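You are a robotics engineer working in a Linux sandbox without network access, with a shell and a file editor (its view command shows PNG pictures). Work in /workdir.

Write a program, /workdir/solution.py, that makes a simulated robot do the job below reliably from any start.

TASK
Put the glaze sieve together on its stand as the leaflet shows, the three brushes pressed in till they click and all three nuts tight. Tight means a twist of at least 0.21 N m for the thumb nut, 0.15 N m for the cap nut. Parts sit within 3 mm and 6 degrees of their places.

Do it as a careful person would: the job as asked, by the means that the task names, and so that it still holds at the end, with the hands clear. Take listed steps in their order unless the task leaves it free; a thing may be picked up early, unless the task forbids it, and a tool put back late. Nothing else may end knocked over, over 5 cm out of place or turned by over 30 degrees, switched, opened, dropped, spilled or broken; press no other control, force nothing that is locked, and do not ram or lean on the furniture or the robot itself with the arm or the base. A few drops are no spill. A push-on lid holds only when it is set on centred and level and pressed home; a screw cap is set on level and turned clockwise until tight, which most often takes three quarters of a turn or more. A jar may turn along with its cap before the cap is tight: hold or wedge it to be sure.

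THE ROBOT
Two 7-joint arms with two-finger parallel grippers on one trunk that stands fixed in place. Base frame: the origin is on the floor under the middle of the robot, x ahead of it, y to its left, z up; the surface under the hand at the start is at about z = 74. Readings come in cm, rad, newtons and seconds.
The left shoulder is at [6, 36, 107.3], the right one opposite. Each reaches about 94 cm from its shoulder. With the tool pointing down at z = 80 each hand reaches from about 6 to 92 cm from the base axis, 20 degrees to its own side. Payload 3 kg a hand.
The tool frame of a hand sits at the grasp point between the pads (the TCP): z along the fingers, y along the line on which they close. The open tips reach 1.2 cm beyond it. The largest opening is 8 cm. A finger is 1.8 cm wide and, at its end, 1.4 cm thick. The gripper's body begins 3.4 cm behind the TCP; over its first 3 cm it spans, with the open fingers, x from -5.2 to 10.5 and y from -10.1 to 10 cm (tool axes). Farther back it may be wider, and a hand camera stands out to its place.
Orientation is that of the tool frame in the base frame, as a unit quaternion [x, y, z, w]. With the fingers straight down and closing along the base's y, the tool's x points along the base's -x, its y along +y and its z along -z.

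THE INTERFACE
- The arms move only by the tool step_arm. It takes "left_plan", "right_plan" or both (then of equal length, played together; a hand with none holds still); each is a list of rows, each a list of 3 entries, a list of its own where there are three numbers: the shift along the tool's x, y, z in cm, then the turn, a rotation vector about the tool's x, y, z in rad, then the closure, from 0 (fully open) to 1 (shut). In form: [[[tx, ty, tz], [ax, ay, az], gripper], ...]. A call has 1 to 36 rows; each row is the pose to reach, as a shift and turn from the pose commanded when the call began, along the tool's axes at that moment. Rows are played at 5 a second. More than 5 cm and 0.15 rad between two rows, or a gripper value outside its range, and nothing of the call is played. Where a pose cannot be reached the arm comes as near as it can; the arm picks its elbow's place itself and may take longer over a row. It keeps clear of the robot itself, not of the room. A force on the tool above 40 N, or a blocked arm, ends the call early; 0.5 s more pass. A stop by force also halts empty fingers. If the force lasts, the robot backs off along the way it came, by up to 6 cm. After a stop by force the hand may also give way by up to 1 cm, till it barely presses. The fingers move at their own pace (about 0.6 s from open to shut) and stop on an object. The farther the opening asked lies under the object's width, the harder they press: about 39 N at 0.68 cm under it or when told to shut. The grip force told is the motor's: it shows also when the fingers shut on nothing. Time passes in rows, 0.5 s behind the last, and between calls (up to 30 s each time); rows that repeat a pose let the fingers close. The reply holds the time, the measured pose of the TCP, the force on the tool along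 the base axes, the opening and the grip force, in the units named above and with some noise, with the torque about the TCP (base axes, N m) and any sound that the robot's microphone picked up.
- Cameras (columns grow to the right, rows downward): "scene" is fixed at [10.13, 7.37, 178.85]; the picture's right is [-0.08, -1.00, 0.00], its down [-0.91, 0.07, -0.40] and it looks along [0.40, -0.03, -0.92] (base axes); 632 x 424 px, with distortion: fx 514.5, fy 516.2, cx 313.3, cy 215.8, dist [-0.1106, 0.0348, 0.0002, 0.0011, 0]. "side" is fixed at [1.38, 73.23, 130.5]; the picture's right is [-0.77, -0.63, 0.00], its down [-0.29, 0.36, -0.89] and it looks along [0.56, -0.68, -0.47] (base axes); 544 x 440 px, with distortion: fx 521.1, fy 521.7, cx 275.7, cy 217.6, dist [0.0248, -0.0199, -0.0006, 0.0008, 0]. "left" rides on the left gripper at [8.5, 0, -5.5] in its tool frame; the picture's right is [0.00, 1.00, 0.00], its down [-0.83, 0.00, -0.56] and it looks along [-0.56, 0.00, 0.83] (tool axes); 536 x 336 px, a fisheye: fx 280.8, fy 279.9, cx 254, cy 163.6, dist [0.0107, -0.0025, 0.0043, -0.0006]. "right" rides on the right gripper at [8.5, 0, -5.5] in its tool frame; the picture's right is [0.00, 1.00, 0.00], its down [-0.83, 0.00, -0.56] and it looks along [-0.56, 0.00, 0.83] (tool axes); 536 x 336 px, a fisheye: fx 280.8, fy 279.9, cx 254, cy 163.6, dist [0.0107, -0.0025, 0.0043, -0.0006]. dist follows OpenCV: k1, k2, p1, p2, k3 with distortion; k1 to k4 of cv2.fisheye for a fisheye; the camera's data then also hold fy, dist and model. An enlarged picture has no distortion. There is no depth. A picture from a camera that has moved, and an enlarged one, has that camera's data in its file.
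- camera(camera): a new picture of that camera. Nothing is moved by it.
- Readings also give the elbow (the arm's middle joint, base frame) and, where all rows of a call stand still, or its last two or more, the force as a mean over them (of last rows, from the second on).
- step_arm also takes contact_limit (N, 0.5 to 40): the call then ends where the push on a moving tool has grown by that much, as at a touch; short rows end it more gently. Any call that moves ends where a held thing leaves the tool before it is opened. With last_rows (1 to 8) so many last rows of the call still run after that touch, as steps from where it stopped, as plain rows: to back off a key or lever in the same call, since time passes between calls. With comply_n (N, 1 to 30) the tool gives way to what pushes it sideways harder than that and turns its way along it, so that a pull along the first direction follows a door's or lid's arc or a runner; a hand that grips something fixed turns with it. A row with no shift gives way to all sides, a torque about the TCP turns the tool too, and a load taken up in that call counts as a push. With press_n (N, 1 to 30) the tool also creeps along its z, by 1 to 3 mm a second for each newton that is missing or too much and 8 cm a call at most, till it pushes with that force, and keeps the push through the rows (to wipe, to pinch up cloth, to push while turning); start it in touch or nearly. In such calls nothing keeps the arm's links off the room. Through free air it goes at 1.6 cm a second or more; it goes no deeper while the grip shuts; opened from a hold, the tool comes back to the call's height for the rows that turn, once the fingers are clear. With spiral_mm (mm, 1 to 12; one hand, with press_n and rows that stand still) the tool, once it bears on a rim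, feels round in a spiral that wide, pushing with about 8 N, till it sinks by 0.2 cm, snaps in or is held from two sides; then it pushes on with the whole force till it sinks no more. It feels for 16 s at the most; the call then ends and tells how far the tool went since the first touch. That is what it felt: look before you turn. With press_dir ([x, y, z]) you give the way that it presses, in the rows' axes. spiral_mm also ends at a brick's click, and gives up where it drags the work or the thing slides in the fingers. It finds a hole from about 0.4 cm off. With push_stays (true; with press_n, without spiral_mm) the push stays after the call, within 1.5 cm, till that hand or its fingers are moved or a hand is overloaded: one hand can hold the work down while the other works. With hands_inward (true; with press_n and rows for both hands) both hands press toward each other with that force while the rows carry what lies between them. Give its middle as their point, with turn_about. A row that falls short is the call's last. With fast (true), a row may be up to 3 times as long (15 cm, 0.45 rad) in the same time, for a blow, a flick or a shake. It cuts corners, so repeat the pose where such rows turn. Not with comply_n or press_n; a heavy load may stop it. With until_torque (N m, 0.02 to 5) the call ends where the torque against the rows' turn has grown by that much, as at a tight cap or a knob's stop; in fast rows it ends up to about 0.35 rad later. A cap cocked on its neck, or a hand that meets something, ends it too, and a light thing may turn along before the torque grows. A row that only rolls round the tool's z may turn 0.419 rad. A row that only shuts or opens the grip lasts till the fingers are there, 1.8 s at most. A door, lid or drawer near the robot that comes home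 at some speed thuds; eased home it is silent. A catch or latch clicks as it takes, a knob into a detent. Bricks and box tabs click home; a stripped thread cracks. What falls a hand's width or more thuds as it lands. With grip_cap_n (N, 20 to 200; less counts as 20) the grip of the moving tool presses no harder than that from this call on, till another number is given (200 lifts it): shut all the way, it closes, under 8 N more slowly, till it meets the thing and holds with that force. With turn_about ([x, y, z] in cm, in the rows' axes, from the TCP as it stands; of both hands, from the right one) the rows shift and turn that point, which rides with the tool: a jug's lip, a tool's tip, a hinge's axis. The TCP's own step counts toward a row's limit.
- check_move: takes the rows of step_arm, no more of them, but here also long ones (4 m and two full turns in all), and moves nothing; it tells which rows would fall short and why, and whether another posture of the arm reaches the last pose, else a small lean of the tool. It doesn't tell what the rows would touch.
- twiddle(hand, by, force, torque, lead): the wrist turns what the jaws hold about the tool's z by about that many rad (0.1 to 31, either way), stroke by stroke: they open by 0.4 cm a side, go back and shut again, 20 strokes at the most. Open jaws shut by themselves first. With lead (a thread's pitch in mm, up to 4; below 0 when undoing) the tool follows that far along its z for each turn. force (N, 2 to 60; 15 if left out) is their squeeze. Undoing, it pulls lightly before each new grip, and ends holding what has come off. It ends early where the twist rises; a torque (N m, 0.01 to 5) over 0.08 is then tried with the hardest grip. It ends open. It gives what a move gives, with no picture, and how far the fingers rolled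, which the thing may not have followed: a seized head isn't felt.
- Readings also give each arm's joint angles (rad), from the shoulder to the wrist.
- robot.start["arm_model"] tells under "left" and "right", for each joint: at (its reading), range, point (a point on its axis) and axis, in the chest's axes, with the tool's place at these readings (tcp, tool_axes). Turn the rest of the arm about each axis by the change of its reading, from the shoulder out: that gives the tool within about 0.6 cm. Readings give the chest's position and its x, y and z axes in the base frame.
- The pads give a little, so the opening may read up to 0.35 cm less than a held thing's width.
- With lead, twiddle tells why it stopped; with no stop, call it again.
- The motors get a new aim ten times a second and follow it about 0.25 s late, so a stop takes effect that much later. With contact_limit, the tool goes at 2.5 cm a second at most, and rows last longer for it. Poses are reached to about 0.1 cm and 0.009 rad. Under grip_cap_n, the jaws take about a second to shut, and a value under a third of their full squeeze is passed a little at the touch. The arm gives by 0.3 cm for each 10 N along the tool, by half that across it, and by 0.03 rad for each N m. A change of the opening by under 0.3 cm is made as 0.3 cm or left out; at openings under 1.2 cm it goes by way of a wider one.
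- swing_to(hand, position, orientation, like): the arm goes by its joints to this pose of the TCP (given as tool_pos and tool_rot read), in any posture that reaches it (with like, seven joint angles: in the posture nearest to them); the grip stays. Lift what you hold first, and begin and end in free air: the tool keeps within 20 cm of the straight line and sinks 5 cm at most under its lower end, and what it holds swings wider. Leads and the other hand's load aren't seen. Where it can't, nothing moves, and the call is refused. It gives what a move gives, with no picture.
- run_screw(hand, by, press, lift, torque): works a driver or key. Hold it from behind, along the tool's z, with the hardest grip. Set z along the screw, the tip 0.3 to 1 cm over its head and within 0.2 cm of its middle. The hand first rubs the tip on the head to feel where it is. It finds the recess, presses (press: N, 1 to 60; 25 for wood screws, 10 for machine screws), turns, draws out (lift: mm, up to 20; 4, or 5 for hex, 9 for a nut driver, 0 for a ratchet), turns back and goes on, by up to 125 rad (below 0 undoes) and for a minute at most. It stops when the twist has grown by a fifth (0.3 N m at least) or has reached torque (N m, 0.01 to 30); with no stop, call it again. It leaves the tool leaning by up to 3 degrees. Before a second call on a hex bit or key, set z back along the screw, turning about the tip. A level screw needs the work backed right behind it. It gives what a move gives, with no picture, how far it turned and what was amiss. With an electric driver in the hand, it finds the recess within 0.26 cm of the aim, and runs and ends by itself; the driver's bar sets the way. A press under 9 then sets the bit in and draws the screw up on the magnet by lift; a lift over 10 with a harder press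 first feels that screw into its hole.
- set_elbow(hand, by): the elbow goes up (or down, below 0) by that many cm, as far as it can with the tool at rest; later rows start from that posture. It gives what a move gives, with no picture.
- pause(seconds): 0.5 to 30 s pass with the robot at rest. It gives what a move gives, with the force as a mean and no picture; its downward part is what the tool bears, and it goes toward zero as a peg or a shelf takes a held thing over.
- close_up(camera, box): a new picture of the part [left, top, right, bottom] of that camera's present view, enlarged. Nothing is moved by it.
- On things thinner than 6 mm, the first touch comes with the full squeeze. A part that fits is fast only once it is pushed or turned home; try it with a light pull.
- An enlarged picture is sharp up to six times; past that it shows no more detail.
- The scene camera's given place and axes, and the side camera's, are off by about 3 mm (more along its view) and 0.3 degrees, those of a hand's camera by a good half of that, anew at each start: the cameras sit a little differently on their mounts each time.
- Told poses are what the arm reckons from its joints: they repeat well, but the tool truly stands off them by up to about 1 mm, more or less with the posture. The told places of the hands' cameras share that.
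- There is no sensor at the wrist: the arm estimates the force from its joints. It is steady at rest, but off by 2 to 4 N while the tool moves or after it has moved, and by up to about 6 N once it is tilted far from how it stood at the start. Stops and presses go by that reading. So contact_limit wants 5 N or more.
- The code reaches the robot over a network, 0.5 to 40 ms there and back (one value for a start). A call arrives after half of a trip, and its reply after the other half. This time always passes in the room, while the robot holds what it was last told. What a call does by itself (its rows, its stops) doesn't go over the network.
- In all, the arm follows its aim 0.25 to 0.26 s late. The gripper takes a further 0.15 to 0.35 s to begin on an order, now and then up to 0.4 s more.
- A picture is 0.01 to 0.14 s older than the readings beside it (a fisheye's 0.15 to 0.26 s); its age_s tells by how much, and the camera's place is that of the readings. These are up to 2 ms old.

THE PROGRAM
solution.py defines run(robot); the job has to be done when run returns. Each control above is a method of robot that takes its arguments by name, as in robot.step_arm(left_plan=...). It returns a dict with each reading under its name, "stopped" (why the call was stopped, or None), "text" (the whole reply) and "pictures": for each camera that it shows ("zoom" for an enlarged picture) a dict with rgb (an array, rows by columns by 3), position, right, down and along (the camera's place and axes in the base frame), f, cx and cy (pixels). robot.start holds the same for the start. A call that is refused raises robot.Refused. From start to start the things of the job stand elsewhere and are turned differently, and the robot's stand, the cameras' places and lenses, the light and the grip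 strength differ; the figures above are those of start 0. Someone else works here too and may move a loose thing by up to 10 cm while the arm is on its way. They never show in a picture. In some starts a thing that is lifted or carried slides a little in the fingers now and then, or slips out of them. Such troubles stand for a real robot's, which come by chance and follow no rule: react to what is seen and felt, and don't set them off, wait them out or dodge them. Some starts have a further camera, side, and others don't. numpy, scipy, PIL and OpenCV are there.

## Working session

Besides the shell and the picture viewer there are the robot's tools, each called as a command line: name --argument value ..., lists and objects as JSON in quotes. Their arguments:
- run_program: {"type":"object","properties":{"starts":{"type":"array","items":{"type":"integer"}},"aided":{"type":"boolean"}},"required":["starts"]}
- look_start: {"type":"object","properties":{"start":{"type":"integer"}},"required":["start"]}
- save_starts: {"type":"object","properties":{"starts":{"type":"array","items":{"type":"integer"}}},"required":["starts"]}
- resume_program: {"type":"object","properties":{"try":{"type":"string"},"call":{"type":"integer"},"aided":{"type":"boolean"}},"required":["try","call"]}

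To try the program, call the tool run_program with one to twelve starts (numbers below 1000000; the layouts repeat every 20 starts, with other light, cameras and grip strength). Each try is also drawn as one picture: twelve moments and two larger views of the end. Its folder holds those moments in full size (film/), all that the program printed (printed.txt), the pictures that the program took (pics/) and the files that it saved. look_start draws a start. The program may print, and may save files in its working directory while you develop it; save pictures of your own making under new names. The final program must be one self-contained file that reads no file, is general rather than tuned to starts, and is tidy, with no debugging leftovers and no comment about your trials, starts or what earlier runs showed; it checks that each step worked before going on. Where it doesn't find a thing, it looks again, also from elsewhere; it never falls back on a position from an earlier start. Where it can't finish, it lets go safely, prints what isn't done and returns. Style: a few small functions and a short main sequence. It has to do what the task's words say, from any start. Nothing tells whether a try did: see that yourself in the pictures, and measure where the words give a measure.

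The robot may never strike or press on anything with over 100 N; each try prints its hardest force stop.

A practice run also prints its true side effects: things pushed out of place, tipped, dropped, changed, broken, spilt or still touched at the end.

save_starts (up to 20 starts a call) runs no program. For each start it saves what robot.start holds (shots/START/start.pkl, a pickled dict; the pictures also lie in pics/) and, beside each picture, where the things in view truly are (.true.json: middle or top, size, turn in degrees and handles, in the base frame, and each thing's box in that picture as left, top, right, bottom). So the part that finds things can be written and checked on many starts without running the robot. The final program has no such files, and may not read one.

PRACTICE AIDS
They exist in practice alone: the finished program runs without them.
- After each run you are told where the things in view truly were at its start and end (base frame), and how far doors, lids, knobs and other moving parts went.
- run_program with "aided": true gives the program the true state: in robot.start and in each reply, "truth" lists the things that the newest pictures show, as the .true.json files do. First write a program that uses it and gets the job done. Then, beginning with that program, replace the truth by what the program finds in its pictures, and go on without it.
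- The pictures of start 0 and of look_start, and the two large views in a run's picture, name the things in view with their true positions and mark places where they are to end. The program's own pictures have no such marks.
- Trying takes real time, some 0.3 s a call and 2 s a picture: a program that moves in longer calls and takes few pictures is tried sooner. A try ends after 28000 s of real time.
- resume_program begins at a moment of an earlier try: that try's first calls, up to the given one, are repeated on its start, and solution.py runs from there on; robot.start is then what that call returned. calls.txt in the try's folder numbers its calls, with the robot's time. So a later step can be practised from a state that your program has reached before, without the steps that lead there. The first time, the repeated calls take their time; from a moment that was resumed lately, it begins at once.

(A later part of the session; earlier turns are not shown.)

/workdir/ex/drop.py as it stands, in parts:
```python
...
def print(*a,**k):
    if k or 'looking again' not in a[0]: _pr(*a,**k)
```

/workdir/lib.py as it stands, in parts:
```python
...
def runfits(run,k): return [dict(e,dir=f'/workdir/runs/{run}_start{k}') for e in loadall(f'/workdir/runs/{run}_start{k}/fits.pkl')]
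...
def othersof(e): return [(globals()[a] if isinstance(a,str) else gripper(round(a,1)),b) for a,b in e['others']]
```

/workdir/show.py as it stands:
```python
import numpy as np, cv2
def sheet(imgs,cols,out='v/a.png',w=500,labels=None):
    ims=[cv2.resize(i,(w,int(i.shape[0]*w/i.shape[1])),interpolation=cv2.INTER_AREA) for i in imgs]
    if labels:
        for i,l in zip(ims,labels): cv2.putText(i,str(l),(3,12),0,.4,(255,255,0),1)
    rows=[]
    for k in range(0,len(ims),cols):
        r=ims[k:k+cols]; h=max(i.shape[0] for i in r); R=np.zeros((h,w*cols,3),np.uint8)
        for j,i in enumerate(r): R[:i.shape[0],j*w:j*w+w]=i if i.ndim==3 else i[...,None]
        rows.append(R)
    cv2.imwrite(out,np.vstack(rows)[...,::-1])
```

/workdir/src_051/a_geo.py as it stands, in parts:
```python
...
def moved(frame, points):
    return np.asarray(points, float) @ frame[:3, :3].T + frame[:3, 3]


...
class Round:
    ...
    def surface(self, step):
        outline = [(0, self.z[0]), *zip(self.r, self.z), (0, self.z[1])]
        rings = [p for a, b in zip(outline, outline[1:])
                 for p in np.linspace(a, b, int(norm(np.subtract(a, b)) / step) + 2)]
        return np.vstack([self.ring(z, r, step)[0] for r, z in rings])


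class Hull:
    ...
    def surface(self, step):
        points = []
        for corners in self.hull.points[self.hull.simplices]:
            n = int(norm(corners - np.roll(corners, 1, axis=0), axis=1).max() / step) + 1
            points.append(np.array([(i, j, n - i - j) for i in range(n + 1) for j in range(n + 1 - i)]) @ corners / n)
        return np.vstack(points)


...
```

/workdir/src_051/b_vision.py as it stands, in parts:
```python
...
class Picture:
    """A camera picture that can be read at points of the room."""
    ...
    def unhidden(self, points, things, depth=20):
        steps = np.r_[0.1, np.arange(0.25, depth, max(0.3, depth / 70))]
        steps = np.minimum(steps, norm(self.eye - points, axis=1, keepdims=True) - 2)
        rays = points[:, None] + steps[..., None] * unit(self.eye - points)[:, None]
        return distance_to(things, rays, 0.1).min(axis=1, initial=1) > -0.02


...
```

View /workdir/v/a.png

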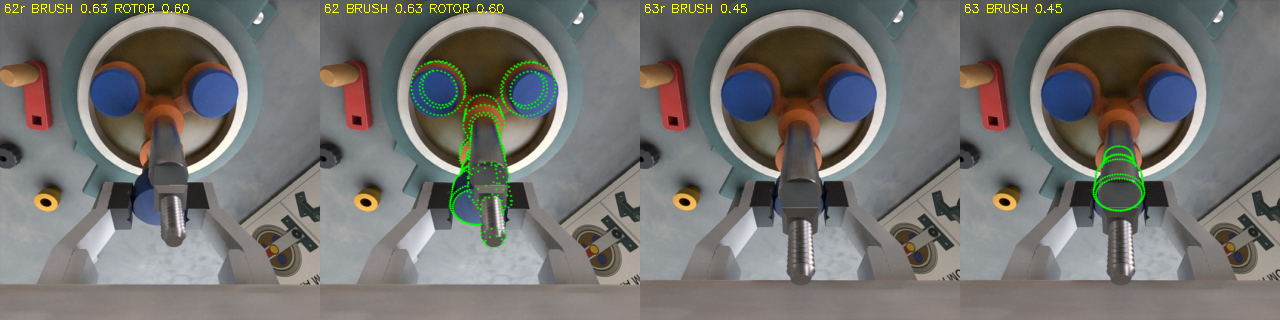

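```bash
cd /workdir && cat > t64.py <<'E'
from lib import *
R=[]
for d in sorted(glob.glob('runs/04[0145]*')+glob.glob('runs/051*')):
    for e in runfits(d[5:8],d.split('start')[1]):
        if e['who']=='aim':
            sh=globals()[e['shape']]; p=Picture.__new__(Picture); p.eye=e['eye']
            v=p.unhidden(moved(e['frame'],sh.surface(sh.radius/3)),othersof(e)[:-1]).mean()
            if v<.6 or e['share']<.56: R.append((round(v,2),round(e['share'],2),e['shape'],d[-3:],e['n'],round(norm(moved(e['out']-e['frame'],sh.middle)),2)))
for r in sorted(R): print(*r,end='; ')
E
OMP_NUM_THREADS=1 python3 t64.py
```

```text
0.03 0.96 CAP 508 110 0.02; 0.08 0.53 BRUSH 510 63 0.15; 0.08 0.65 BRUSH 812 64 0.1; 0.1 0.64 BRUSH 410 64 0.21; 0.1 0.66 BRUSH 508 53 0.2; 0.1 0.69 BRUSH 716 56 0.02; 0.1 0.7 BRUSH 702 62 0.12; 0.1 0.71 BRUSH 813 63 0.1; 0.1 0.72 BRUSH 406 59 0.05; 0.1 0.72 BRUSH 818 64 0.24; 0.1 0.74 BRUSH 501 59 0.04; 0.1 0.74 BRUSH 615 63 0.1; 0.1 0.77 BRUSH 510 59 0.17; 0.1 0.82 BRUSH 507 96 0.02; 0.11 0.64 BRUSH 407 61 0.05; 0.11 0.71 BRUSH 411 63 0.09; 0.11 0.71 BRUSH 701 60 0.15; 0.11 0.74 BRUSH 418 61 0.26; 0.11 0.79 BRUSH 609 52 0.03; 0.12 0.53 BRUSH 701 56 0.24; 0.12 0.54 BRUSH 502 61 0.27; 0.12 0.54 BRUSH 701 54 0.34; 0.12 0.57 BRUSH 501 55 0.16; 0.12 0.61 BRUSH 416 54 0.09; 0.12 0.61 BRUSH 710 64 0.1; 0.12 0.61 BRUSH 715 53 0.44; 0.12 0.61 BRUSH 812 60 0.2; 0.12 0.65 BRUSH 514 58 0.04; 0.12 0.68 BRUSH 514 62 0.17; 0.12 0.68 BRUSH 808 52 0.15; 0.12 0.71 BRUSH 809 63 0.08; 0.12 0.72 BRUSH 503 88 0.18; 0.12 0.72 BRUSH 609 56 0.14; 0.12 0.73 BRUSH 617 54 0.12; 0.12 0.74 BRUSH 416 58 0.1; 0.12 0.75 BRUSH 715 57 0.23; 0.12 0.76 BRUSH 433 59 0.05; 0.12 0.77 BRUSH 500 55 0.06; 0.12 0.78 BRUSH 431 63 0.02; 0.12 0.78 BRUSH 501 64 0.05; 0.12 0.78 BRUSH 511 60 0.12; 0.12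 0.79 BRUSH 505 58 0.05; 0.12 0.8 BRUSH 436 56 0.03; 0.13 0.52 BRUSH 500 59 0.14; 0.13 0.57 BRUSH 514 63 0.13; 0.13 0.61 BRUSH 500 63 0.1; 0.13 0.61 BRUSH 817 54 0.25; 0.13 0.66 BRUSH 518 64 0.19; 0.13 0.69 BRUSH 413 62 0.02; 0.13 0.7 BRUSH 700 56 0.21; 0.13 0.7 BRUSH 818 68 0.02; 0.13 0.72 BRUSH 501 60 0.06; 0.13 0.79 BRUSH 507 91 0.26; 0.13 0.79 BRUSH 711 58 0.06; 0.14 0.54 BRUSH 500 58 0.19; 0.14 0.58 BRUSH 514 59 0.19; 0.14 0.62 BRUSH 413 66 0.33; 0.14 0.62 BRUSH 501 55 0.29; 0.14 0.62 BRUSH 612 60 0.08; 0.14 0.64 BRUSH 714 62 0.08; 0.14 0.65 BRUSH 612 64 0.36; 0.14 0.65 BRUSH 613 65 0.18; 0.14 0.69 BRUSH 700 52 0.16; 0.14 0.69 BRUSH 704 95 0.07; 0.14 0.7 BRUSH 703 58 0.01; 0.14 0.72 BRUSH 500 54 0.05; 0.14 0.72 BRUSH 801 57 0.13; 0.14 0.73 BRUSH 501 63 0.19; 0.14 0.73 BRUSH 507 87 0.13; 0.14 0.73 BRUSH 700 60 0.07; 0.14 0.74 BRUSH 703 62 0.08; 0.14 0.74 BRUSH 705 55 0.06; 0.14 0.75 BRUSH 705 59 0.11; 0.14 0.75 BRUSH 707 58 0.18; 0.14 0.77 BRUSH 410 60 0.06; 0.14 0.79 BRUSH 613 61 0.03; 0.14 0.8 BRUSH 808 56 0.19; 0.14 0.82 BRUSH 831 58 0.02; 0.14 0.84 BRUSH 811 59 0.04; 0.14 0.86 BRUSH 707 62 0.03; 0.15 0.63 BRUSH 508 49 0.11; 0.15 0.69 BRUSH 425 91 0.05; 0.16 0.58 BRUSH 418 65 0.04; 0.16 0.59 BRUSH 615 55 0.12; 0.16 0.59 BRUSH 615 59 0.06; 0.16 0.6 BRUSH 508 49 0.07; 0.16 0.6 BRUSH 813 67 0.1; 0.16 0.65 BRUSH 504 65 0.24; 0.16 0.68 BRUSH 716 52 0.06; 0.16 0.69 BRUSH 805 57 0.02; 0.16 0.7 BRUSH 806 62 0.17; 0.16 0.71 BRUSH 407 57 0.11; 0.16 0.76 BRUSH 701 64 0.02; 0.16 0.81 BRUSH 511 60 0.07; 0.16 0.82 BRUSH 518 56 0.06; 0.17 0.58 BRUSH 619 62 0.05; 0.17 0.62 BRUSH 514 57 0.22; 0.18 0.67 BRUSH 436 52 0.08; 0.18 0.78 BRUSH 714 58 0.05; 0.19 0.78 BRUSH 508 53 0.02; 0.2 0.63 BRUSH 612 66 0.07; 0.2 0.66 BRUSH 425 95 0.05; 0.2 0.66 BRUSH 500 62 0.13; 0.2 0.68 BRUSH 715 61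 0.1; 0.2 0.71 BRUSH 405 88 0.1; 0.2 0.71 BRUSH 707 54 0.25; 0.2 0.72 BRUSH 433 63 0.24; 0.2 0.73 BRUSH 406 58 0.07; 0.2 0.74 BRUSH 514 61 0.08; 0.2 0.74 BRUSH 606 64 0.06; 0.2 0.79 BRUSH 425 94 0.13; 0.2 0.82 BRUSH 405 84 0.04; 0.21 0.64 BRUSH 806 64 0.09; 0.21 0.85 BRUSH 615 62 0.07; 0.22 0.63 BRUSH 819 62 0.1; 0.22 0.68 BRUSH 514 58 0.02; 0.22 0.72 BRUSH 514 56 0.07; 0.22 0.75 BRUSH 812 59 0.05; 0.22 0.77 BRUSH 615 58 0.11; 0.22 0.77 BRUSH 700 59 0.03; 0.22 0.78 BRUSH 612 63 0.13; 0.22 0.78 BRUSH 806 63 0.12; 0.22 0.78 BRUSH 812 63 0.11; 0.22 0.79 BRUSH 503 84 0.05; 0.22 0.79 BRUSH 801 61 0.11; 0.22 0.8 BRUSH 503 87 0.05; 0.22 0.81 BRUSH 411 62 0.09; 0.22 0.83 BRUSH 510 58 0.06; 0.22 0.84 BRUSH 500 53 0.14; 0.23 0.47 BRUSH 819 125 0.15; 0.23 0.74 BRUSH 809 62 0.08; 0.23 0.75 BRUSH 510 62 0.04; 0.23 0.82 BRUSH 609 51 0.35; 0.24 0.65 BRUSH 819 93 0.15; 0.24 0.71 BRUSH 702 61 0.07; 0.24 0.72 BRUSH 500 57 0.06; 0.24 0.72 BRUSH 502 60 0.11; 0.24 0.73 BRUSH 501 58 0.12; 0.24 0.73 BRUSH 707 53 0.03; 0.24 0.74 BRUSH 813 62 0.07; 0.24 0.75 BRUSH 511 59 0.08; 0.24 0.75 BRUSH 700 55 0.02; 0.24 0.76 BRUSH 425 90 0.05; 0.24 0.76 BRUSH 813 66 0.05; 0.24 0.77 BRUSH 410 59 0.04; 0.24 0.77 BRUSH 433 58 0.06; 0.24 0.78 BRUSH 508 52 0.02; 0.24 0.79 BRUSH 501 63 0.04; 0.24 0.8 BRUSH 801 60 0.04; 0.24 0.8 BRUSH 808 55 0.03; 0.24 0.81 BRUSH 431 62 0.04; 0.24 0.81 BRUSH 501 62 0.04; 0.24 0.81 BRUSH 508 52 0.07; 0.24 0.81 BRUSH 514 62 0.01; 0.24 0.81 BRUSH 617 53 0.16; 0.24 0.81 BRUSH 818 67 0.1; 0.24 0.81 BRUSH 831 57 0.1; 0.24 0.82 BRUSH 609 55 0.05; 0.24 0.82 BRUSH 705 58 0.07; 0.24 0.83 BRUSH 716 55 0.06; 0.24 0.9 BRUSH 500 54 0.11; 0.25 0.76 BRUSH 703 61 0.04; 0.25 0.77 BRUSH 405 87 0.06; 0.25 0.78 BRUSH 511 59 0.08; 0.25 0.82 BRUSH 707 61 0.05; 0.25 0.87 BRUSH 811 58 0.09; 0.26 0.44 BRUSH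 819 94 0.56; 0.26 0.45 BRUSH 819 63 0.62; 0.26 0.67 BRUSH 701 55 0.15; 0.26 0.68 BRUSH 500 58 0.08; 0.26 0.7 BRUSH 702 58 0.1; 0.26 0.72 BRUSH 612 59 0.12; 0.26 0.73 BRUSH 416 53 0.05; 0.26 0.73 BRUSH 504 61 0.14; 0.26 0.73 BRUSH 612 65 0.16; 0.26 0.73 BRUSH 809 59 0.03; 0.26 0.74 BRUSH 508 48 0.05; 0.26 0.75 BRUSH 505 62 0.1; 0.26 0.75 BRUSH 701 53 0.03; 0.26 0.75 BRUSH 707 57 0.09; 0.26 0.75 BRUSH 710 63 0.06; 0.26 0.75 BRUSH 805 61 0.1; 0.26 0.76 BRUSH 433 62 0.07; 0.26 0.76 BRUSH 606 63 0.15; 0.26 0.76 BRUSH 703 57 0.03; 0.26 0.76 BRUSH 715 60 0.07; 0.26 0.77 BRUSH 504 64 0.05; 0.26 0.77 BRUSH 704 94 0.09; 0.26 0.78 BRUSH 410 63 0.04; 0.26 0.78 BRUSH 418 64 0.09; 0.26 0.78 BRUSH 701 63 0.04; 0.26 0.78 BRUSH 714 61 0.09; 0.26 0.78 BRUSH 801 53 0.05; 0.26 0.79 BRUSH 500 61 0.08; 0.26 0.79 BRUSH 701 59 0.09; 0.26 0.79 BRUSH 715 56 0.11; 0.26 0.79 BRUSH 801 56 0.11; 0.26 0.79 BRUSH 806 61 0.05; 0.26 0.81 BRUSH 405 83 0.04; 0.26 0.81 BRUSH 413 61 0.02; 0.26 0.81 BRUSH 507 90 0.09; 0.26 0.81 BRUSH 507 95 0.1; 0.26 0.81 BRUSH 613 64 0.09; 0.26 0.81 BRUSH 817 53 0.09; 0.26 0.82 BRUSH 505 57 0.13; 0.26 0.83 BRUSH 416 57 0.12; 0.27 0.66 BRUSH 819 124 0.09; 0.27 0.73 BRUSH 716 51 0.02; 0.27 0.74 BRUSH 808 51 0.05; 0.27 0.77 BRUSH 407 60 0.07; 0.27 0.78 BRUSH 514 57 0.06; 0.27 0.78 BRUSH 711 57 0.07; 0.27 0.82 BRUSH 714 57 0.07; 0.27 0.83 BRUSH 418 60 0.03; 0.27 0.84 BRUSH 436 55 0.04; 0.28 0.75 BRUSH 501 54 0.08; 0.28 0.75 BRUSH 501 59 0.06; 0.28 0.75 BRUSH 507 86 0.1; 0.28 0.75 BRUSH 817 58 0.09; 0.28 0.76 BRUSH 508 48 0.05; 0.28 0.77 BRUSH 501 54 0.06; 0.28 0.78 BRUSH 704 91 0.12; 0.28 0.79 BRUSH 407 56 0.03; 0.28 0.79 BRUSH 818 63 0.11; 0.28 0.8 BRUSH 518 63 0.11; 0.28 0.81 BRUSH 500 62 0.09; 0.29 0.77 BRUSH 715 52 0.11; 0.3 0.66 BRUSH 413 65 0.09; 0.3 0.77 BRUSH 615 54 0.06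; 0.3 0.79 BRUSH 613 60 0.06; 0.3 0.82 BRUSH 503 92 0.12; 0.3 0.82 BRUSH 705 54 0.16; 0.3 0.83 BRUSH 805 56 0.1; 0.3 0.89 BRUSH 518 55 0.06; 0.31 0.72 BRUSH 801 52 0.04; 0.31 0.76 BRUSH 436 51 0.11; 0.32 0.74 BRUSH 700 51 0.09; 0.32 0.83 BRUSH 710 60 0.04; 0.33 0.75 BRUSH 619 61 0.07; 0.37 0.82 BRUSH 806 58 0.15; 0.38 0.81 BRUSH 425 99 0.03; 0.39 0.77 BRUSH 508 57 0.04; 0.4 0.79 BRUSH 433 55 0.11; 0.41 0.84 BRUSH 617 50 0.13; 0.42 0.79 BRUSH 514 54 0.09; 0.43 0.74 BRUSH 413 56 0.15; 0.44 0.73 BRUSH 817 50 0.05; 0.44 0.76 BRUSH 716 60 0.12; 0.44 0.81 BRUSH 502 53 0.09; 0.45 0.84 BRUSH 411 59 0.1; 0.46 0.77 BRUSH 413 55 0.15; 0.46 0.78 BRUSH 819 55 0.1; 0.46 0.83 BRUSH 431 67 0.05; 0.48 0.79 BRUSH 503 91 0.1; 0.48 0.79 BRUSH 505 66 0.05; 0.48 0.81 BRUSH 703 54 0.1; 0.48 0.82 BRUSH 806 67 0.08; 0.48 0.88 BRUSH 617 49 0.19; 0.49 0.78 BRUSH 406 62 0.17; 0.49 0.81 BRUSH 704 87 0.11; 0.5 0.77 BRUSH 805 64 0.17; 0.5 0.81 BRUSH 606 67 0.14; 0.5 0.84 BRUSH 714 54 0.08; 0.51 0.76 BRUSH 705 62 0.1; 0.51 0.77 BRUSH 502 52 0.13; 0.51 0.8 BRUSH 831 61 0.14; 0.51 0.81 BRUSH 705 63 0.09; 0.52 0.77 BRUSH 505 65 0.15; 0.52 0.78 BRUSH 817 49 0.05; 0.52 0.79 BRUSH 606 68 0.06; 0.52 0.81 BRUSH 508 56 0.17; 0.52 0.81 BRUSH 806 57 0.15; 0.52 0.81 BRUSH 808 60 0.07; 0.52 0.83 BRUSH 806 68 0.09; 0.53 0.78 BRUSH 514 53 0.09; 0.53 0.8 BRUSH 703 53 0.08; 0.53 0.8 BRUSH 831 62 0.08; 0.53 0.82 BRUSH 808 59 0.13; 0.53 0.84 BRUSH 425 98 0.13; 0.55 0.82 BRUSH 704 86 0.12; 0.55 0.82 BRUSH 805 65 0.13; 0.55 0.84 BRUSH 503 83 0.11; 0.56 0.8 BRUSH 433 54 0.12; 0.56 0.82 BRUSH 407 65 0.12; 0.56 0.87 BRUSH 431 66 0.13; 0.56 0.87 CAP 808 102 0.04; 0.57 0.78 CAP 805 105 0.12; 0.57 0.79 BRUSH 716 59 0.07; 0.57 0.81 BRUSH 511 64 0.02; 0.58 0.77 BRUSH 819 54 0.12; 0.58 0.78 BRUSH 406 63 0.08; 0.58 0.85 BRUSH 817 57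 0.05; 0.58 0.89 CAP 808 104 0.05; 0.59 0.79 BRUSH 511 63 0.1; 1.0 0.39 ROTOR 507 51 0.33; 
```

```bash
cd /workdir && ls && wc -l src/*.py && grep -n "def aim" -A40 src/d_job.py && grep -n "def point_crank" -A45 src/d_job.py
```

```text
__pycache__
bench1.py
bench2.py
bench3.py
build.sh
collect.py
data
dev.py
ed.py
ends.py
ex
head.py
hooks.py
lg
lib.py
log.txt
lt
meas.py
mech.py
mont.py
pics
resid.py
runs
shots
show.py
solution.py
src
src_025
src_035
src_039
src_044
src_045
src_051
stands.py
start0
t1.py
t10.py
t11.py
t12.py
t13.py
t14.py
t15.py
t2.py
t20.py
t21.py
t22.py
t23.py
t24.py
t25.py
t26.py
t27.py
t28.py
t29.py
t3.py
t30.py
t31.py
t32.py
t33.py
t34.py
t35.py
t36.py
t37.py
t4.py
t5.py
t6.py
t60.pkl
t60.py
t61.py
t62.py
t63.py
t64.py
t7.py
t8.py
t9.py
top.py
truth.py
v
vf.py
x1.py
x10.py
x11.py
x12.py
x2.py
x3.py
x4.py
x5.py
x6.py
x7.py
x7lib.py
x8.py
x9.py
  376 src/a_geo.py
  234 src/b_vision.py
  219 src/c_arm.py
  762 src/d_job.py
 1591 total
432:def aim(bench, arm, seat):
433-    """Sees the held part and its seat in one picture. Gives the hand's pose with the part home."""
434-    kind, part = arm.load, arm.frame @ arm.held
435-    entry = raised(seat.target(kind), kind.rise)[:3, 3]
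436-    picture = arm.view((entry + moved(part, kind.shape.middle)) / 2, kind.shape.radius + (6 if kind.shape is BRUSH else 2.5))
437-    upright = pose(arm.frame[:3, 3], yaw_of(arm.frame))
438-    seen, share = fit(picture, kind.shape, part, (0.12, 0.06, 0.25, 1, 3, 1.5), [*bench.things(), arm.body], upright)
439-    if share < 0.45:
440-        raise Trouble(f"the {kind.name} has shifted in the fingers")
441-    arm.held = inv(arm.frame) @ seen
442-    find_seat(bench, arm, picture, seat, (kind.shape, seen))
443-    return nearest_spin(kind, seat.target(kind), seen) @ inv(arm.held)
444-
445-
446-def set_in(bench, plan, seat):
447-    arm, kind, goal = plan.arm, plan.arm.load, plan.place
448-
449-    def short():
450-        return arm.frame[2, 3] - goal[2, 3] - kind.slack
451-
452-    bench.bring(arm, raised(goal, kind.rise + 1.6))
453-    for again in (False, True, True):
454-        goal = aim(bench, arm, seat)
455-        arm.creep(raised(goal, kind.rise + 0.7))
456-        goal = aim(bench, arm, seat)
457-        arm.settle(raised(goal, kind.rise + 0.35))
458-        arm.lower(kind.rise + 0.6, 10)
459-        if short() > 0 and (again or short() < kind.rise / 5):
460-            arm.feel_in()
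461-        if short() < 0:
462-            return
463-        arm.move(raised(goal, kind.rise + 1.6), step=0.5)
464-    raise Trouble(f"the {kind.name} does not go in")
465-
466-
467-def is_seated(bench, arm, part, seat):
468-    """Looks, from more than one side if need be, whether a part that was let go sits in its place."""
469-    kind, place = part.kind, arm.frame[:3, 3]
470-    for turn in (None, -60, 60):
471-        if turn:
472-            bench.bring(arm, arm.upright(place + (0, 0, 6), turn))
707:def point_crank(bench):
708-    """Turns the crank clockwise by the cap nut till it points to the right, as in the leaflet's view from above."""
709-    nut = bench.part("cap nut")
710-    arm = bench.handiest(lambda arm: arm.upright(nut.middle))
711-    for _ in range(5):
712-        turn = crank_direction(bench) - yaw_of(bench.stand) + 90
713-        if abs(wrap(turn)) < 5:
714-            return
715-        close_on(bench, arm, nut)
716-        arm.call("twiddle", hand=arm.side, by=max(float(np.radians(turn % 360 - 2)), 0.1), force=15)
717-    raise Trouble("the crank does not point to the right")
718-
719-
720-STEPS = [
721-    ("screen", partial(mount, name="screen")),
722-    ("rotor", mount_rotor),
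723-    *(step for n, ring in enumerate(RINGS, 1) for step in (
724-        (f"brush {n}", partial(mount, name="brush", on=ROTOR, at=ring)),
725-        (f"pressing brush {n} in", press_brush))),
726-    ("hopper", partial(mount, name="hopper", on=SCREEN)),
727-    ("bridge", partial(mount, name="bridge", yaw=90)),
728-    ("bush", partial(mount, name="bush", on=BRIDGE)),
729-    ("pressing the bush in", press_bush),
730-    *(step for side, y in (("left", POST), ("right", -POST)) for step in (
731-        (f"{side} thumb nut", partial(mount, name="thumb nut", at=(0, y))),
732-        (f"tightening the {side} thumb nut", tighten_thumb_nut))),
733-    ("crank", mount_crank),
734-    ("cap nut", partial(mount, name="cap nut", on=SQUARE)),
735-    ("tightening the cap nut", tighten_cap_nut),
736-    ("turning the crank to the right", point_crank)]
737-
738-
739-def attempt(bench, step):
740-    """Does a step. After a mishap it lets go, looks where the parts are now and tries again."""
741-    for thorough in (False, False, True, False, True):
742-        try:
743-            return step(bench)
744-        except Trouble as trouble:
745-            print(f"{trouble}; looking again")
746-        free_hands(bench)
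747-        bench.survey(thorough)
748-    step(bench)
749-
750-
751-def run(robot):
752-    bench, to_do = Bench(robot), list(STEPS)
```

```bash
cd /workdir && sed -n 1,431p src/d_job.py
```

```text
# ---------------------------------------------------------------- the bench

PARTS = ["screen", "rotor", *["brush"] * 3, "hopper", "bridge", "bush", *["thumb nut"] * 2, "crank", "cap nut"]


@dataclass(eq=False)
class Part:
    kind: Kind
    frame: np.ndarray

    @property
    def middle(self):
        return moved(self.frame, self.kind.shape.middle)

    @property
    def top(self):
        return moved(self.frame, self.kind.shape.surface())[:, 2].max()


class Bench:
    """The two arms and what is known of the things before them."""

    def __init__(self, robot):
        self.robot, self.sounds, readings = robot, [], dict(robot.start)
        self.arms = [Arm(robot, side, readings, self.sounds) for side in ("left", "right")]
        self.correction = pose()
        self.stand = self.leaflet = self.scene = None
        self.loose, self.mounted, self.spots, self.tried = [], [], [], []

    def things(self, *but):
        fixed = [(shape, frame) for shape, frame in ((STAND, self.stand), (LEAFLET, self.leaflet)) if frame is not None]
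        return fixed + [(part.kind.shape, part.frame) for part in self.mounted + self.loose if part not in but]

    def sky(self, *but, more=()):
        margin = [] if self.leaflet is None else [(LEAFLET, self.leaflet @ pose((-0.6, 0, 0.3)))]
        return Skyline([*self.things(*but), *margin, *more])

    def part(self, name):
        return next(part for part in self.mounted if part.kind.name == name)

    def heard(self, *words):
        return any(word in sound for word in words for sound in self.sounds)

    def other(self, arm):
        return self.arms[1 - self.arms.index(arm)]

    def handiest(self, goal_of):
        """The arm for which its goal is the easiest; one that is near it already comes first."""
        return min(self.arms, key=lambda arm: arm.strain(goal_of(arm)) + 2 * (gap(arm.frame, goal_of(arm)) > 15))

    def park(self, *arms):
        for arm in arms or self.arms:
            try:
                if gap(arm.frame, arm.home) > 3:
                    arm.travel(arm.home, self.sky())
            except Trouble:
                arm.swing(arm.home[:3, 3].tolist())

    def bring(self, arm, goal):
        """Takes a hand to a pose, coming down on it with care."""
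        self.park(self.other(arm))
        arm.travel(goal, self.sky())
        above = raised(goal, arm.frame[2, 3] - goal[2, 3])
        if gap(above, goal) > 0.5:
            arm.move(above)
        arm.creep(goal)

    def overview(self, point=None, radius=0):
        """A picture from the scene camera: all of it, or enlarged round a point."""
        if point is None:
            data = self.scene = self.robot.camera(camera="scene")["pictures"]["scene"]
        else:
            part = Picture(self.scene, self.correction).box(point, radius)
            data = self.robot.close_up(camera="scene", box=part)["pictures"]["zoom"]
        return Picture(data, self.correction, colour_cast(self.scene))

    def viewpoints(self, centre):
        """Cameras to search with, one after the other: the scene camera, then the hands' from all round."""
        self.park()
        yield self.overview, centre, 55, []
        for x, y in ((12, 8), (12, -8), (-14, -8), (-14, 8), (-12, 34), (10, 32), (10, -32), (-12, -34)):
            arm, spot = self.arms[y < 0], centre + (x, y, 0)
            hand = pose((-6, 0, 24), 0, 150, 180) if x > 0 else pose((-4, 0, 24), 0, 180)
            with suppress(Trouble):
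                self.park(self.other(arm))
                arm.open(8)
                arm.travel(pose(spot, bearing(spot - arm.shoulder)) @ hand, self.sky())
            yield arm.view, spot, 22, [arm.body]

    def find_fixture(self, name, shape, centre, reach):
        turns = [pose(yaw=yaw) for yaw in np.arange(-32, 32, 50 / shape.radius)]
        for view, _, _, hand in self.viewpoints(on_table((58, 0))):
            best = 0, None
            for match, frame in scan(view(), shape, turns, centre, reach)[:3]:
                with suppress(Trouble):
                    close = view(moved(frame, shape.middle), shape.radius + 1)
                    frame, share = fit(close, shape, frame, (0.4, 0.4, 0, 0, 0, 1.5), hand)
                    best = max(best, (match + share, frame), key=first)
            if best[0] > 0.7:
                return best[1]
        raise Trouble(f"the {name} is nowhere to be seen")

    def measure_stand(self):
        """Takes the stand's place from a hand's camera, and with it the error of the scene camera."""
        arm = self.arms[int(self.stand[1, 3] < 0)]
        for yaw in (0, 40, -40):
            self.bring(arm, self.stand @ pose(yaw=yaw) @ pose((5, 0, 24), 0, 180))
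            frame, share = fit(arm.view(moved(self.stand, (0, 0, 8)), 15), STAND, self.stand, (0.6, 0.6, 0, 0, 0, 1), [arm.body])
            if share > 0.5:
                self.correction = pose(frame[:3, 3] - self.stand[:3, 3])
                self.stand, self.leaflet = frame, self.correction @ self.leaflet
                return
        raise Trouble("the stand can't be made out from near by")

    def sightings(self, view, whole, kind, count, centre, reach, things):
        """Looks closely at the likeliest places of a kind of part."""
        tried = []
        for _, frame in islice(candidates(whole, kind.shape, kind.turns(), centre, reach, things), 40):
            spot = moved(frame, kind.shape.middle)
            if len(tried) < count + 3 and all(norm(spot - other) > 2.5 for other in tried):
                tried.append(spot)
                with suppress(Trouble):
                    sure, frame = recognise(view(spot, kind.shape.radius + 5), kind, frame, 3, things, bool(self.spots))
                    if sure > SURE:
                        yield sure, Part(kind, frame)

    def survey(self, thorough=False):
        """Finds the parts that are not on the stand yet; when thorough, it compares what all the viewpoints show."""
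        wanted = Counter(PARTS) - Counter(part.kind.name for part in self.mounted)
        missing, seen = wanted, []
        for view, centre, reach, hand in self.viewpoints(self.stand[:3, 3]):
            whole, things = view(), self.things(*self.loose) + hand
            for name in wanted if thorough else missing:
                seen += self.sightings(view, whole, KINDS[name], wanted[name], centre, reach, things)
            missing, self.loose = wanted.copy(), []
            for _, part in sorted(seen, key=first, reverse=True):
                if missing[part.kind.name] and distance_to(self.things(), part.middle) > 0.85:
                    self.loose.append(part)
                    missing -= Counter([part.kind.name])
            if not missing and not thorough:
                return

    def free_spot(self, kind, arms):
        """An open place for a part, between those where the parts lay and near to these arms."""
        others = np.vstack([moved(frame, shape.surface())[:, :2] for shape, frame in self.things()])

        def merit(spot):
            room = norm(others - spot[:2], axis=1).min() - min(kind.shape.high[:2])
            stretch = max(norm((spot - arm.shoulder)[:2]) for arm in arms)
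            return np.interp(room, (-10, 2, 11), (-60, 2, 11)) - max(stretch - 66, 0) / 2
        return max(self.spots, key=merit)


def get_ready(bench):
    bench.park()
    bench.stand = bench.find_fixture("stand", STAND, on_table((58, 0)), 28)
    bench.leaflet = bench.find_fixture("leaflet", LEAFLET, bench.stand[:3, 3] + (22, 0, 0), 18)
    for arm in bench.arms:
        arm.calibrate()
    bench.measure_stand()
    bench.survey()
    bench.spots = [on_table((a.middle + b.middle) / 2) for a, b in combinations(bench.loose, 2)]


# ---------------------------------------------------------------- picking up and setting down

@dataclass(eq=False)
class Plan:
    cost: float
    part: Part
    arm: Arm
    grip: Grip
    pick: np.ndarray
    place: np.ndarray = None


def hand_options(bench, sky, frames, grip):
    """For a part in each of these poses: the arms that can hold it so, with the cost and the hand's pose."""
    body = gripper(grip.opening)
    for ideal in (frame @ grip.hand for frame in frames):
        if abs(ideal[2, 1]) > 0.15 or ideal[2, 2] > -0.5:
            continue
        hand = above_table(ideal, grip)
        if gap(hand, ideal) > 1.1 or sky.room(moved(hand, body.surface(3)), 0.4) < 0:
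            continue
        if (tightness := sky.tightness(moved(hand, body.surface(0.7)))) == np.inf:
            continue
        for arm in bench.arms:
            if (strain := arm.strain(hand)) < np.inf and sky.room(wrist := arm.wrist(hand), 0.8) > 0.1:
                yield tightness + strain + np.interp(sky.room(wrist), (0, 1, 4), (5, 1, 0)), arm, hand


def above_table(hand, grip):
    lowest = moved(hand, gripper(grip.opening).surface(0.7))[:, 2].min()
    return raised(hand, max(0, TABLE + 0.18 - lowest))


def ways_to_take(bench, sky, part, fitting=False):
    """The ways to take hold of a part, the easiest first. One that has failed counts as harder."""
    def on_part(hand):
        pad = moved(inv(part.frame) @ hand, (0, 0, 0.6))
        return (pad > part.kind.shape.low).all() and (pad < part.kind.shape.high).all()

    def repeats(hand):
        return sum(gap(hand, old) < 2 and norm((hand - old)[:3, :3]) < 0.8 for old in bench.tried)

    return sorted((Plan(cost + grip.cost + gap(arm.frame, hand) / 100 + repeats(hand), part, arm, grip, hand)
                   for grip in part.kind.grips if grip.fitting or not fitting
                   for cost, arm, hand in hand_options(bench, sky, part.kind.alike(part.frame), grip)
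                   if on_part(hand)), key=by_cost)


def effort_to_take(bench, sky, part):
    return min(map(by_cost, ways_to_take(bench, sky, part)), default=np.inf)


def ways_to_carry(bench, sky, part, targets, fitting=False):
    """The ways to take a part to one of the target poses, the easiest first."""
    places = lru_cache(None)(lambda grip: sorted(hand_options(bench, sky, targets, grip), key=first))
    plans = (replace(plan, cost=plan.cost + cost, place=hand) for plan in ways_to_take(bench, sky, part, fitting)
             for cost, _, hand in [option for option in places(plan.grip) if option[1] is plan.arm][:2])
    return sorted(islice(plans, 150), key=by_cost)


def in_reach(bench, plans):
    for plan in plans[:40]:
        bench.park(bench.other(plan.arm))
        if plan.arm.reaches(raised(plan.pick, 15), plan.pick, raised(plan.pick, 15), raised(plan.place, 10), plan.place):
            return plan


def plan_to_seat(bench, part, seat):
    return in_reach(bench, ways_to_carry(bench, bench.sky(part), part, part.kind.alike(seat), True))


def plan_to_open_spot(bench, part, seat=None):
    """A plan to stand a part in the open: as nearly upright as can be, and turned so that it can be taken on."""
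    kind, sky = part.kind, bench.sky(part)
    rests = [[kind.lying(0)]]
    if tilt_of(part.frame) > 135:
        rests.append([kind.lying(0, 90, spin) for spin in (0, 180)])
    if tilt_of(part.frame) > 45:
        rests.append(kind.alike(pose(-on_table(part.middle)) @ part.frame))
    takers = (bench.arms, *{(plan.arm,) for plan in ways_to_take(bench, sky, part)})
    for (better, rest), arms in product(zip([[], *rests], rests), takers):
        spot = bench.free_spot(kind, arms)
        turns = [pose(spot, yaw) for yaw in range(0, 360, 20)]
        if better or seat is not None and kind.period:
            onward = [turn @ frame for frame in better for turn in turns] or kind.alike(seat)
            turns = [turn for turn in turns if ways_to_carry(bench, sky, Part(kind, turn @ rest[0]), onward, not better)]
        if plan := in_reach(bench, ways_to_carry(bench, sky, part, [turn @ frame for frame in rest for turn in turns])):
            return plan


def plan_to_make_room(bench, part):
    """A plan to move a neighbour that, alone or with a second one, keeps the hands from a part."""
    effort = effort_to_take(bench, bench.sky(part), part)
    near = sorted((other for other in bench.loose if other is not part),
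                  key=lambda other: norm(other.middle - part.middle) - other.kind.shape.radius)[:4]
    for group in (*permutations(near, 1), *permutations(near, 2)):
        if effort_to_take(bench, bench.sky(part, *group), part) < effort - 1:
            if plan := plan_to_open_spot(bench, group[0]):
                return plan


def look_at(bench, arm, part):
    """Finds a loose part again with the hand's camera. Gives how far it is from where it was thought."""
    kind, others, best = part.kind, [*bench.things(part), arm.body], (0, part.frame, 0)
    for reach in (2, 11):
        if best[0] < SURE + 0.03:
            sure, frame = recognise(arm.view(part.middle, kind.shape.radius + reach), kind, part.frame, reach, others)
            frame = nearest_spin(kind, frame, part.frame)
            shift = norm(moved(frame - part.frame, kind.shape.surface()), axis=1).max()
            best = max(best, (sure + 0.05 * (shift < 0.4), frame, shift), key=first)
    sure, part.frame, shift = best
    if sure < SURE - 0.04:
        raise Trouble(f"the {kind.name} is not where it was")
    return shift


def nearest_spin(kind, frame, like):
    """The pose, among those that are the same for this kind of part, which is turned most like another."""
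    turn = (inv(frame) @ like)[:2, :2]
    spin = bearing((turn[0, 0] + turn[1, 1], turn[1, 0] - turn[0, 1]))
    return frame @ pose(yaw=spin - wrap(spin, kind.period) if kind.period else spin)


def viewing_height(bench, plan):
    """How far above its grip the hand is clear of the part, and its camera sees the part over the other things."""
    part, eye = plan.part, moved(plan.pick, HAND_CAMERA)
    least = max(part.top + 1.5 - moved(plan.pick, gripper(plan.grip.opening).surface())[:, 2].min(), TABLE + 9 - eye[2])
    for height in least + np.arange(0, 15, 2):
        if distance_to(bench.things(part), np.linspace(on_table(part.middle), eye + (0, 0, height), 60)).min() > 0:
            return height
    return least


def pick_up(bench, plan):
    """Takes hold of the part, unless it turns out to lie elsewhere."""
    arm, part, hold, hover = plan.arm, plan.part, inv(plan.part.frame) @ plan.pick, viewing_height(bench, plan)
    bench.tried.append(plan.pick)
    arm.open(plan.grip.opening)
    bench.bring(arm, raised(plan.pick, hover))
    if look_at(bench, arm, part) > 0.6:
        return False
    pick = above_table(part.frame @ hold, plan.grip)
    arm.creep(raised(pick, hover - 1))
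    arm.settle(pick)
    arm.grasp(part.kind, part.frame, plan.grip.width)
    bench.loose.remove(part)
    return True


def let_go(arm, opening):
    """Opens the fingers and lifts the hand off. Gives the part as it was left."""
    part = Part(arm.load, arm.frame @ arm.held)
    arm.open(opening)
    arm.follow(arm.line(arm.frame, raised(arm.frame, max(part.top + 3 - arm.frame[2, 3], 2)), 0.8))
    return part


def stand_down(bench, arm, place):
    """Leaves the held part on the table."""
    def height(hand):
        return min(moved(hand @ arm.held, arm.load.shape.surface())[:, 2].min(),
                   moved(hand, arm.body[0].surface())[:, 2].min() - 0.2) - TABLE
    bench.bring(arm, raised(place, max(1.2 - height(place), 1)))
    arm.lower(height(arm.frame) + 0.1, 7)
    bench.loose.append(let_go(arm, arm.width + 1.4))
    look_at(bench, arm, bench.loose[-1])


def plan_to_slide(bench, part, seat):
    """A plan to draw a flat part over the table, under the finger tips, to where a hand can take it."""
    kind, sky, plans = part.kind, bench.sky(part), []
    sole = kind.shape.surface()[kind.shape.surface()[:, 2] < 0.1] + (0, 0, 0.2)
    for shift in sorted(product(range(-36, 37, 3), range(-6, 7, 2), [0]), key=norm)[1:]:
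        way = [part.frame @ pose(at) for at in np.linspace(0, shift, int(norm(shift) / 2) + 2)]
        if len(plans) > 12 or gap(way[-1], bench.stand) > 42 or any(sky.room(moved(f, sole), 0.8) < 0 for f in way):
            continue
        onward = ways_to_carry(bench, sky, Part(kind, way[-1]), kind.alike(seat), True)
        for grip in grips(2, kind.shape.high[2], (-20, 0, 20), yaws=range(0, 360, 15)) if onward else ():
            options = [{arm: cost for cost, arm, _ in hand_options(bench, sky, [f], grip)} for f in way]
            plans += [Plan(max(costs[arm] for costs in options) + grip.cost + 2 * onward[0].cost + norm(shift) / 6,
                           part, arm, grip, way[0] @ grip.hand, way[-1] @ grip.hand)
                      for arm in bench.arms if all(arm in costs for costs in options)]
    return in_reach(bench, sorted(plans, key=by_cost))


def slide(bench, plan):
    arm, part = plan.arm, plan.part
    arm.open(plan.grip.opening)
    bench.bring(arm, raised(plan.pick, 2))
    if look_at(bench, arm, part) < 1:
        arm.lower(2.2, 6)
        arm.follow(arm.line(arm.frame, raised(plan.place, (arm.frame - plan.place)[2, 3]), 0.7),
                   press_n=7, press_dir=(-arm.frame[2, :3]).tolist())
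        part.frame = pose((arm.frame - plan.pick)[:3, 3] * (1, 1, 0)) @ part.frame
        arm.move(raised(arm.frame, 4), step=1)
        look_at(bench, arm, part)


def restand(bench, plan):
    if pick_up(bench, plan):
        stand_down(bench, plan.arm, plan.place)


def fetch(bench, name, seat):
    """Ends with such a part in a hand, in a grip that serves to set it in."""
    def any_plan(planner, *more):
        parts = sorted((part for part in bench.loose if part.kind.name == name), key=lambda part: gap(part.frame, seat))
        return next(filter(None, (planner(bench, part, *more) for part in parts)), None)

    if all(part.kind.name != name for part in bench.loose):
        raise Trouble(f"the {name} is nowhere to be seen")
    for _ in range(10):
        if plan := any_plan(plan_to_seat, seat):
            if pick_up(bench, plan):
                return plan
        elif plan := any_plan(plan_to_open_spot, seat):
            restand(bench, plan)
        elif name == "bridge" and (plan := any_plan(plan_to_slide, seat)):
            slide(bench, plan)
        elif plan := any_plan(plan_to_make_room):
            restand(bench, plan)
        else:
            break
    raise Trouble(f"no hand can get at the {name}")


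def bring_forward(bench):
    """Stands in the open those small parts that no hand could get at once the sieve has grown."""
    for part in [part for part in bench.loose if part.kind.shape.radius < 5]:
        earlier = PARTS[:PARTS.index(part.kind.name)]
        gone = [other for other in bench.loose if other.kind.name in earlier]
        sky = bench.sky(part, *gone, more=[(OUTLINES[name], bench.stand) for name in OUTLINES if name in earlier])
        for _ in range(4):
            if not gone or part not in bench.loose or effort_to_take(bench, sky, part) < 5.5:
                break
            if not (plan := plan_to_open_spot(bench, part) or plan_to_make_room(bench, part)):
                break
            restand(bench, plan)


# ---------------------------------------------------------------- setting parts in

@dataclass(eq=False)
class Seat:
    """Where a part goes: on which thing, and where on it as seen from above."""
    shape: Shape
    base: np.ndarray
    offset: np.ndarray

    def target(self, kind):
        frame = self.base @ self.offset
        return pose((frame[0, 3], frame[1, 3], TABLE + kind.seat), yaw_of(frame))


def find_seat(bench, arm, picture, seat, part):
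    """Sees the thing that takes the part. The rotor can turn and rock; the others stay where they were set."""
    others = [thing for thing in bench.things() if seat.shape not in thing[0]] + [arm.body, part]
    known = next(frame for shape, frame in bench.things() if seat.shape in shape)
    guess, spread = (seat.base, (0.1, 0.1, 0, 0, 0, 4)) if seat.shape in ROTOR else (known, (0.06, 0.06, 0.06, 0, 0, 0.3))
    with suppress(Trouble):
        base, share = fit(picture, seat.shape, guess, spread, others)
        if share > 0.4:
            seat.base = base
```

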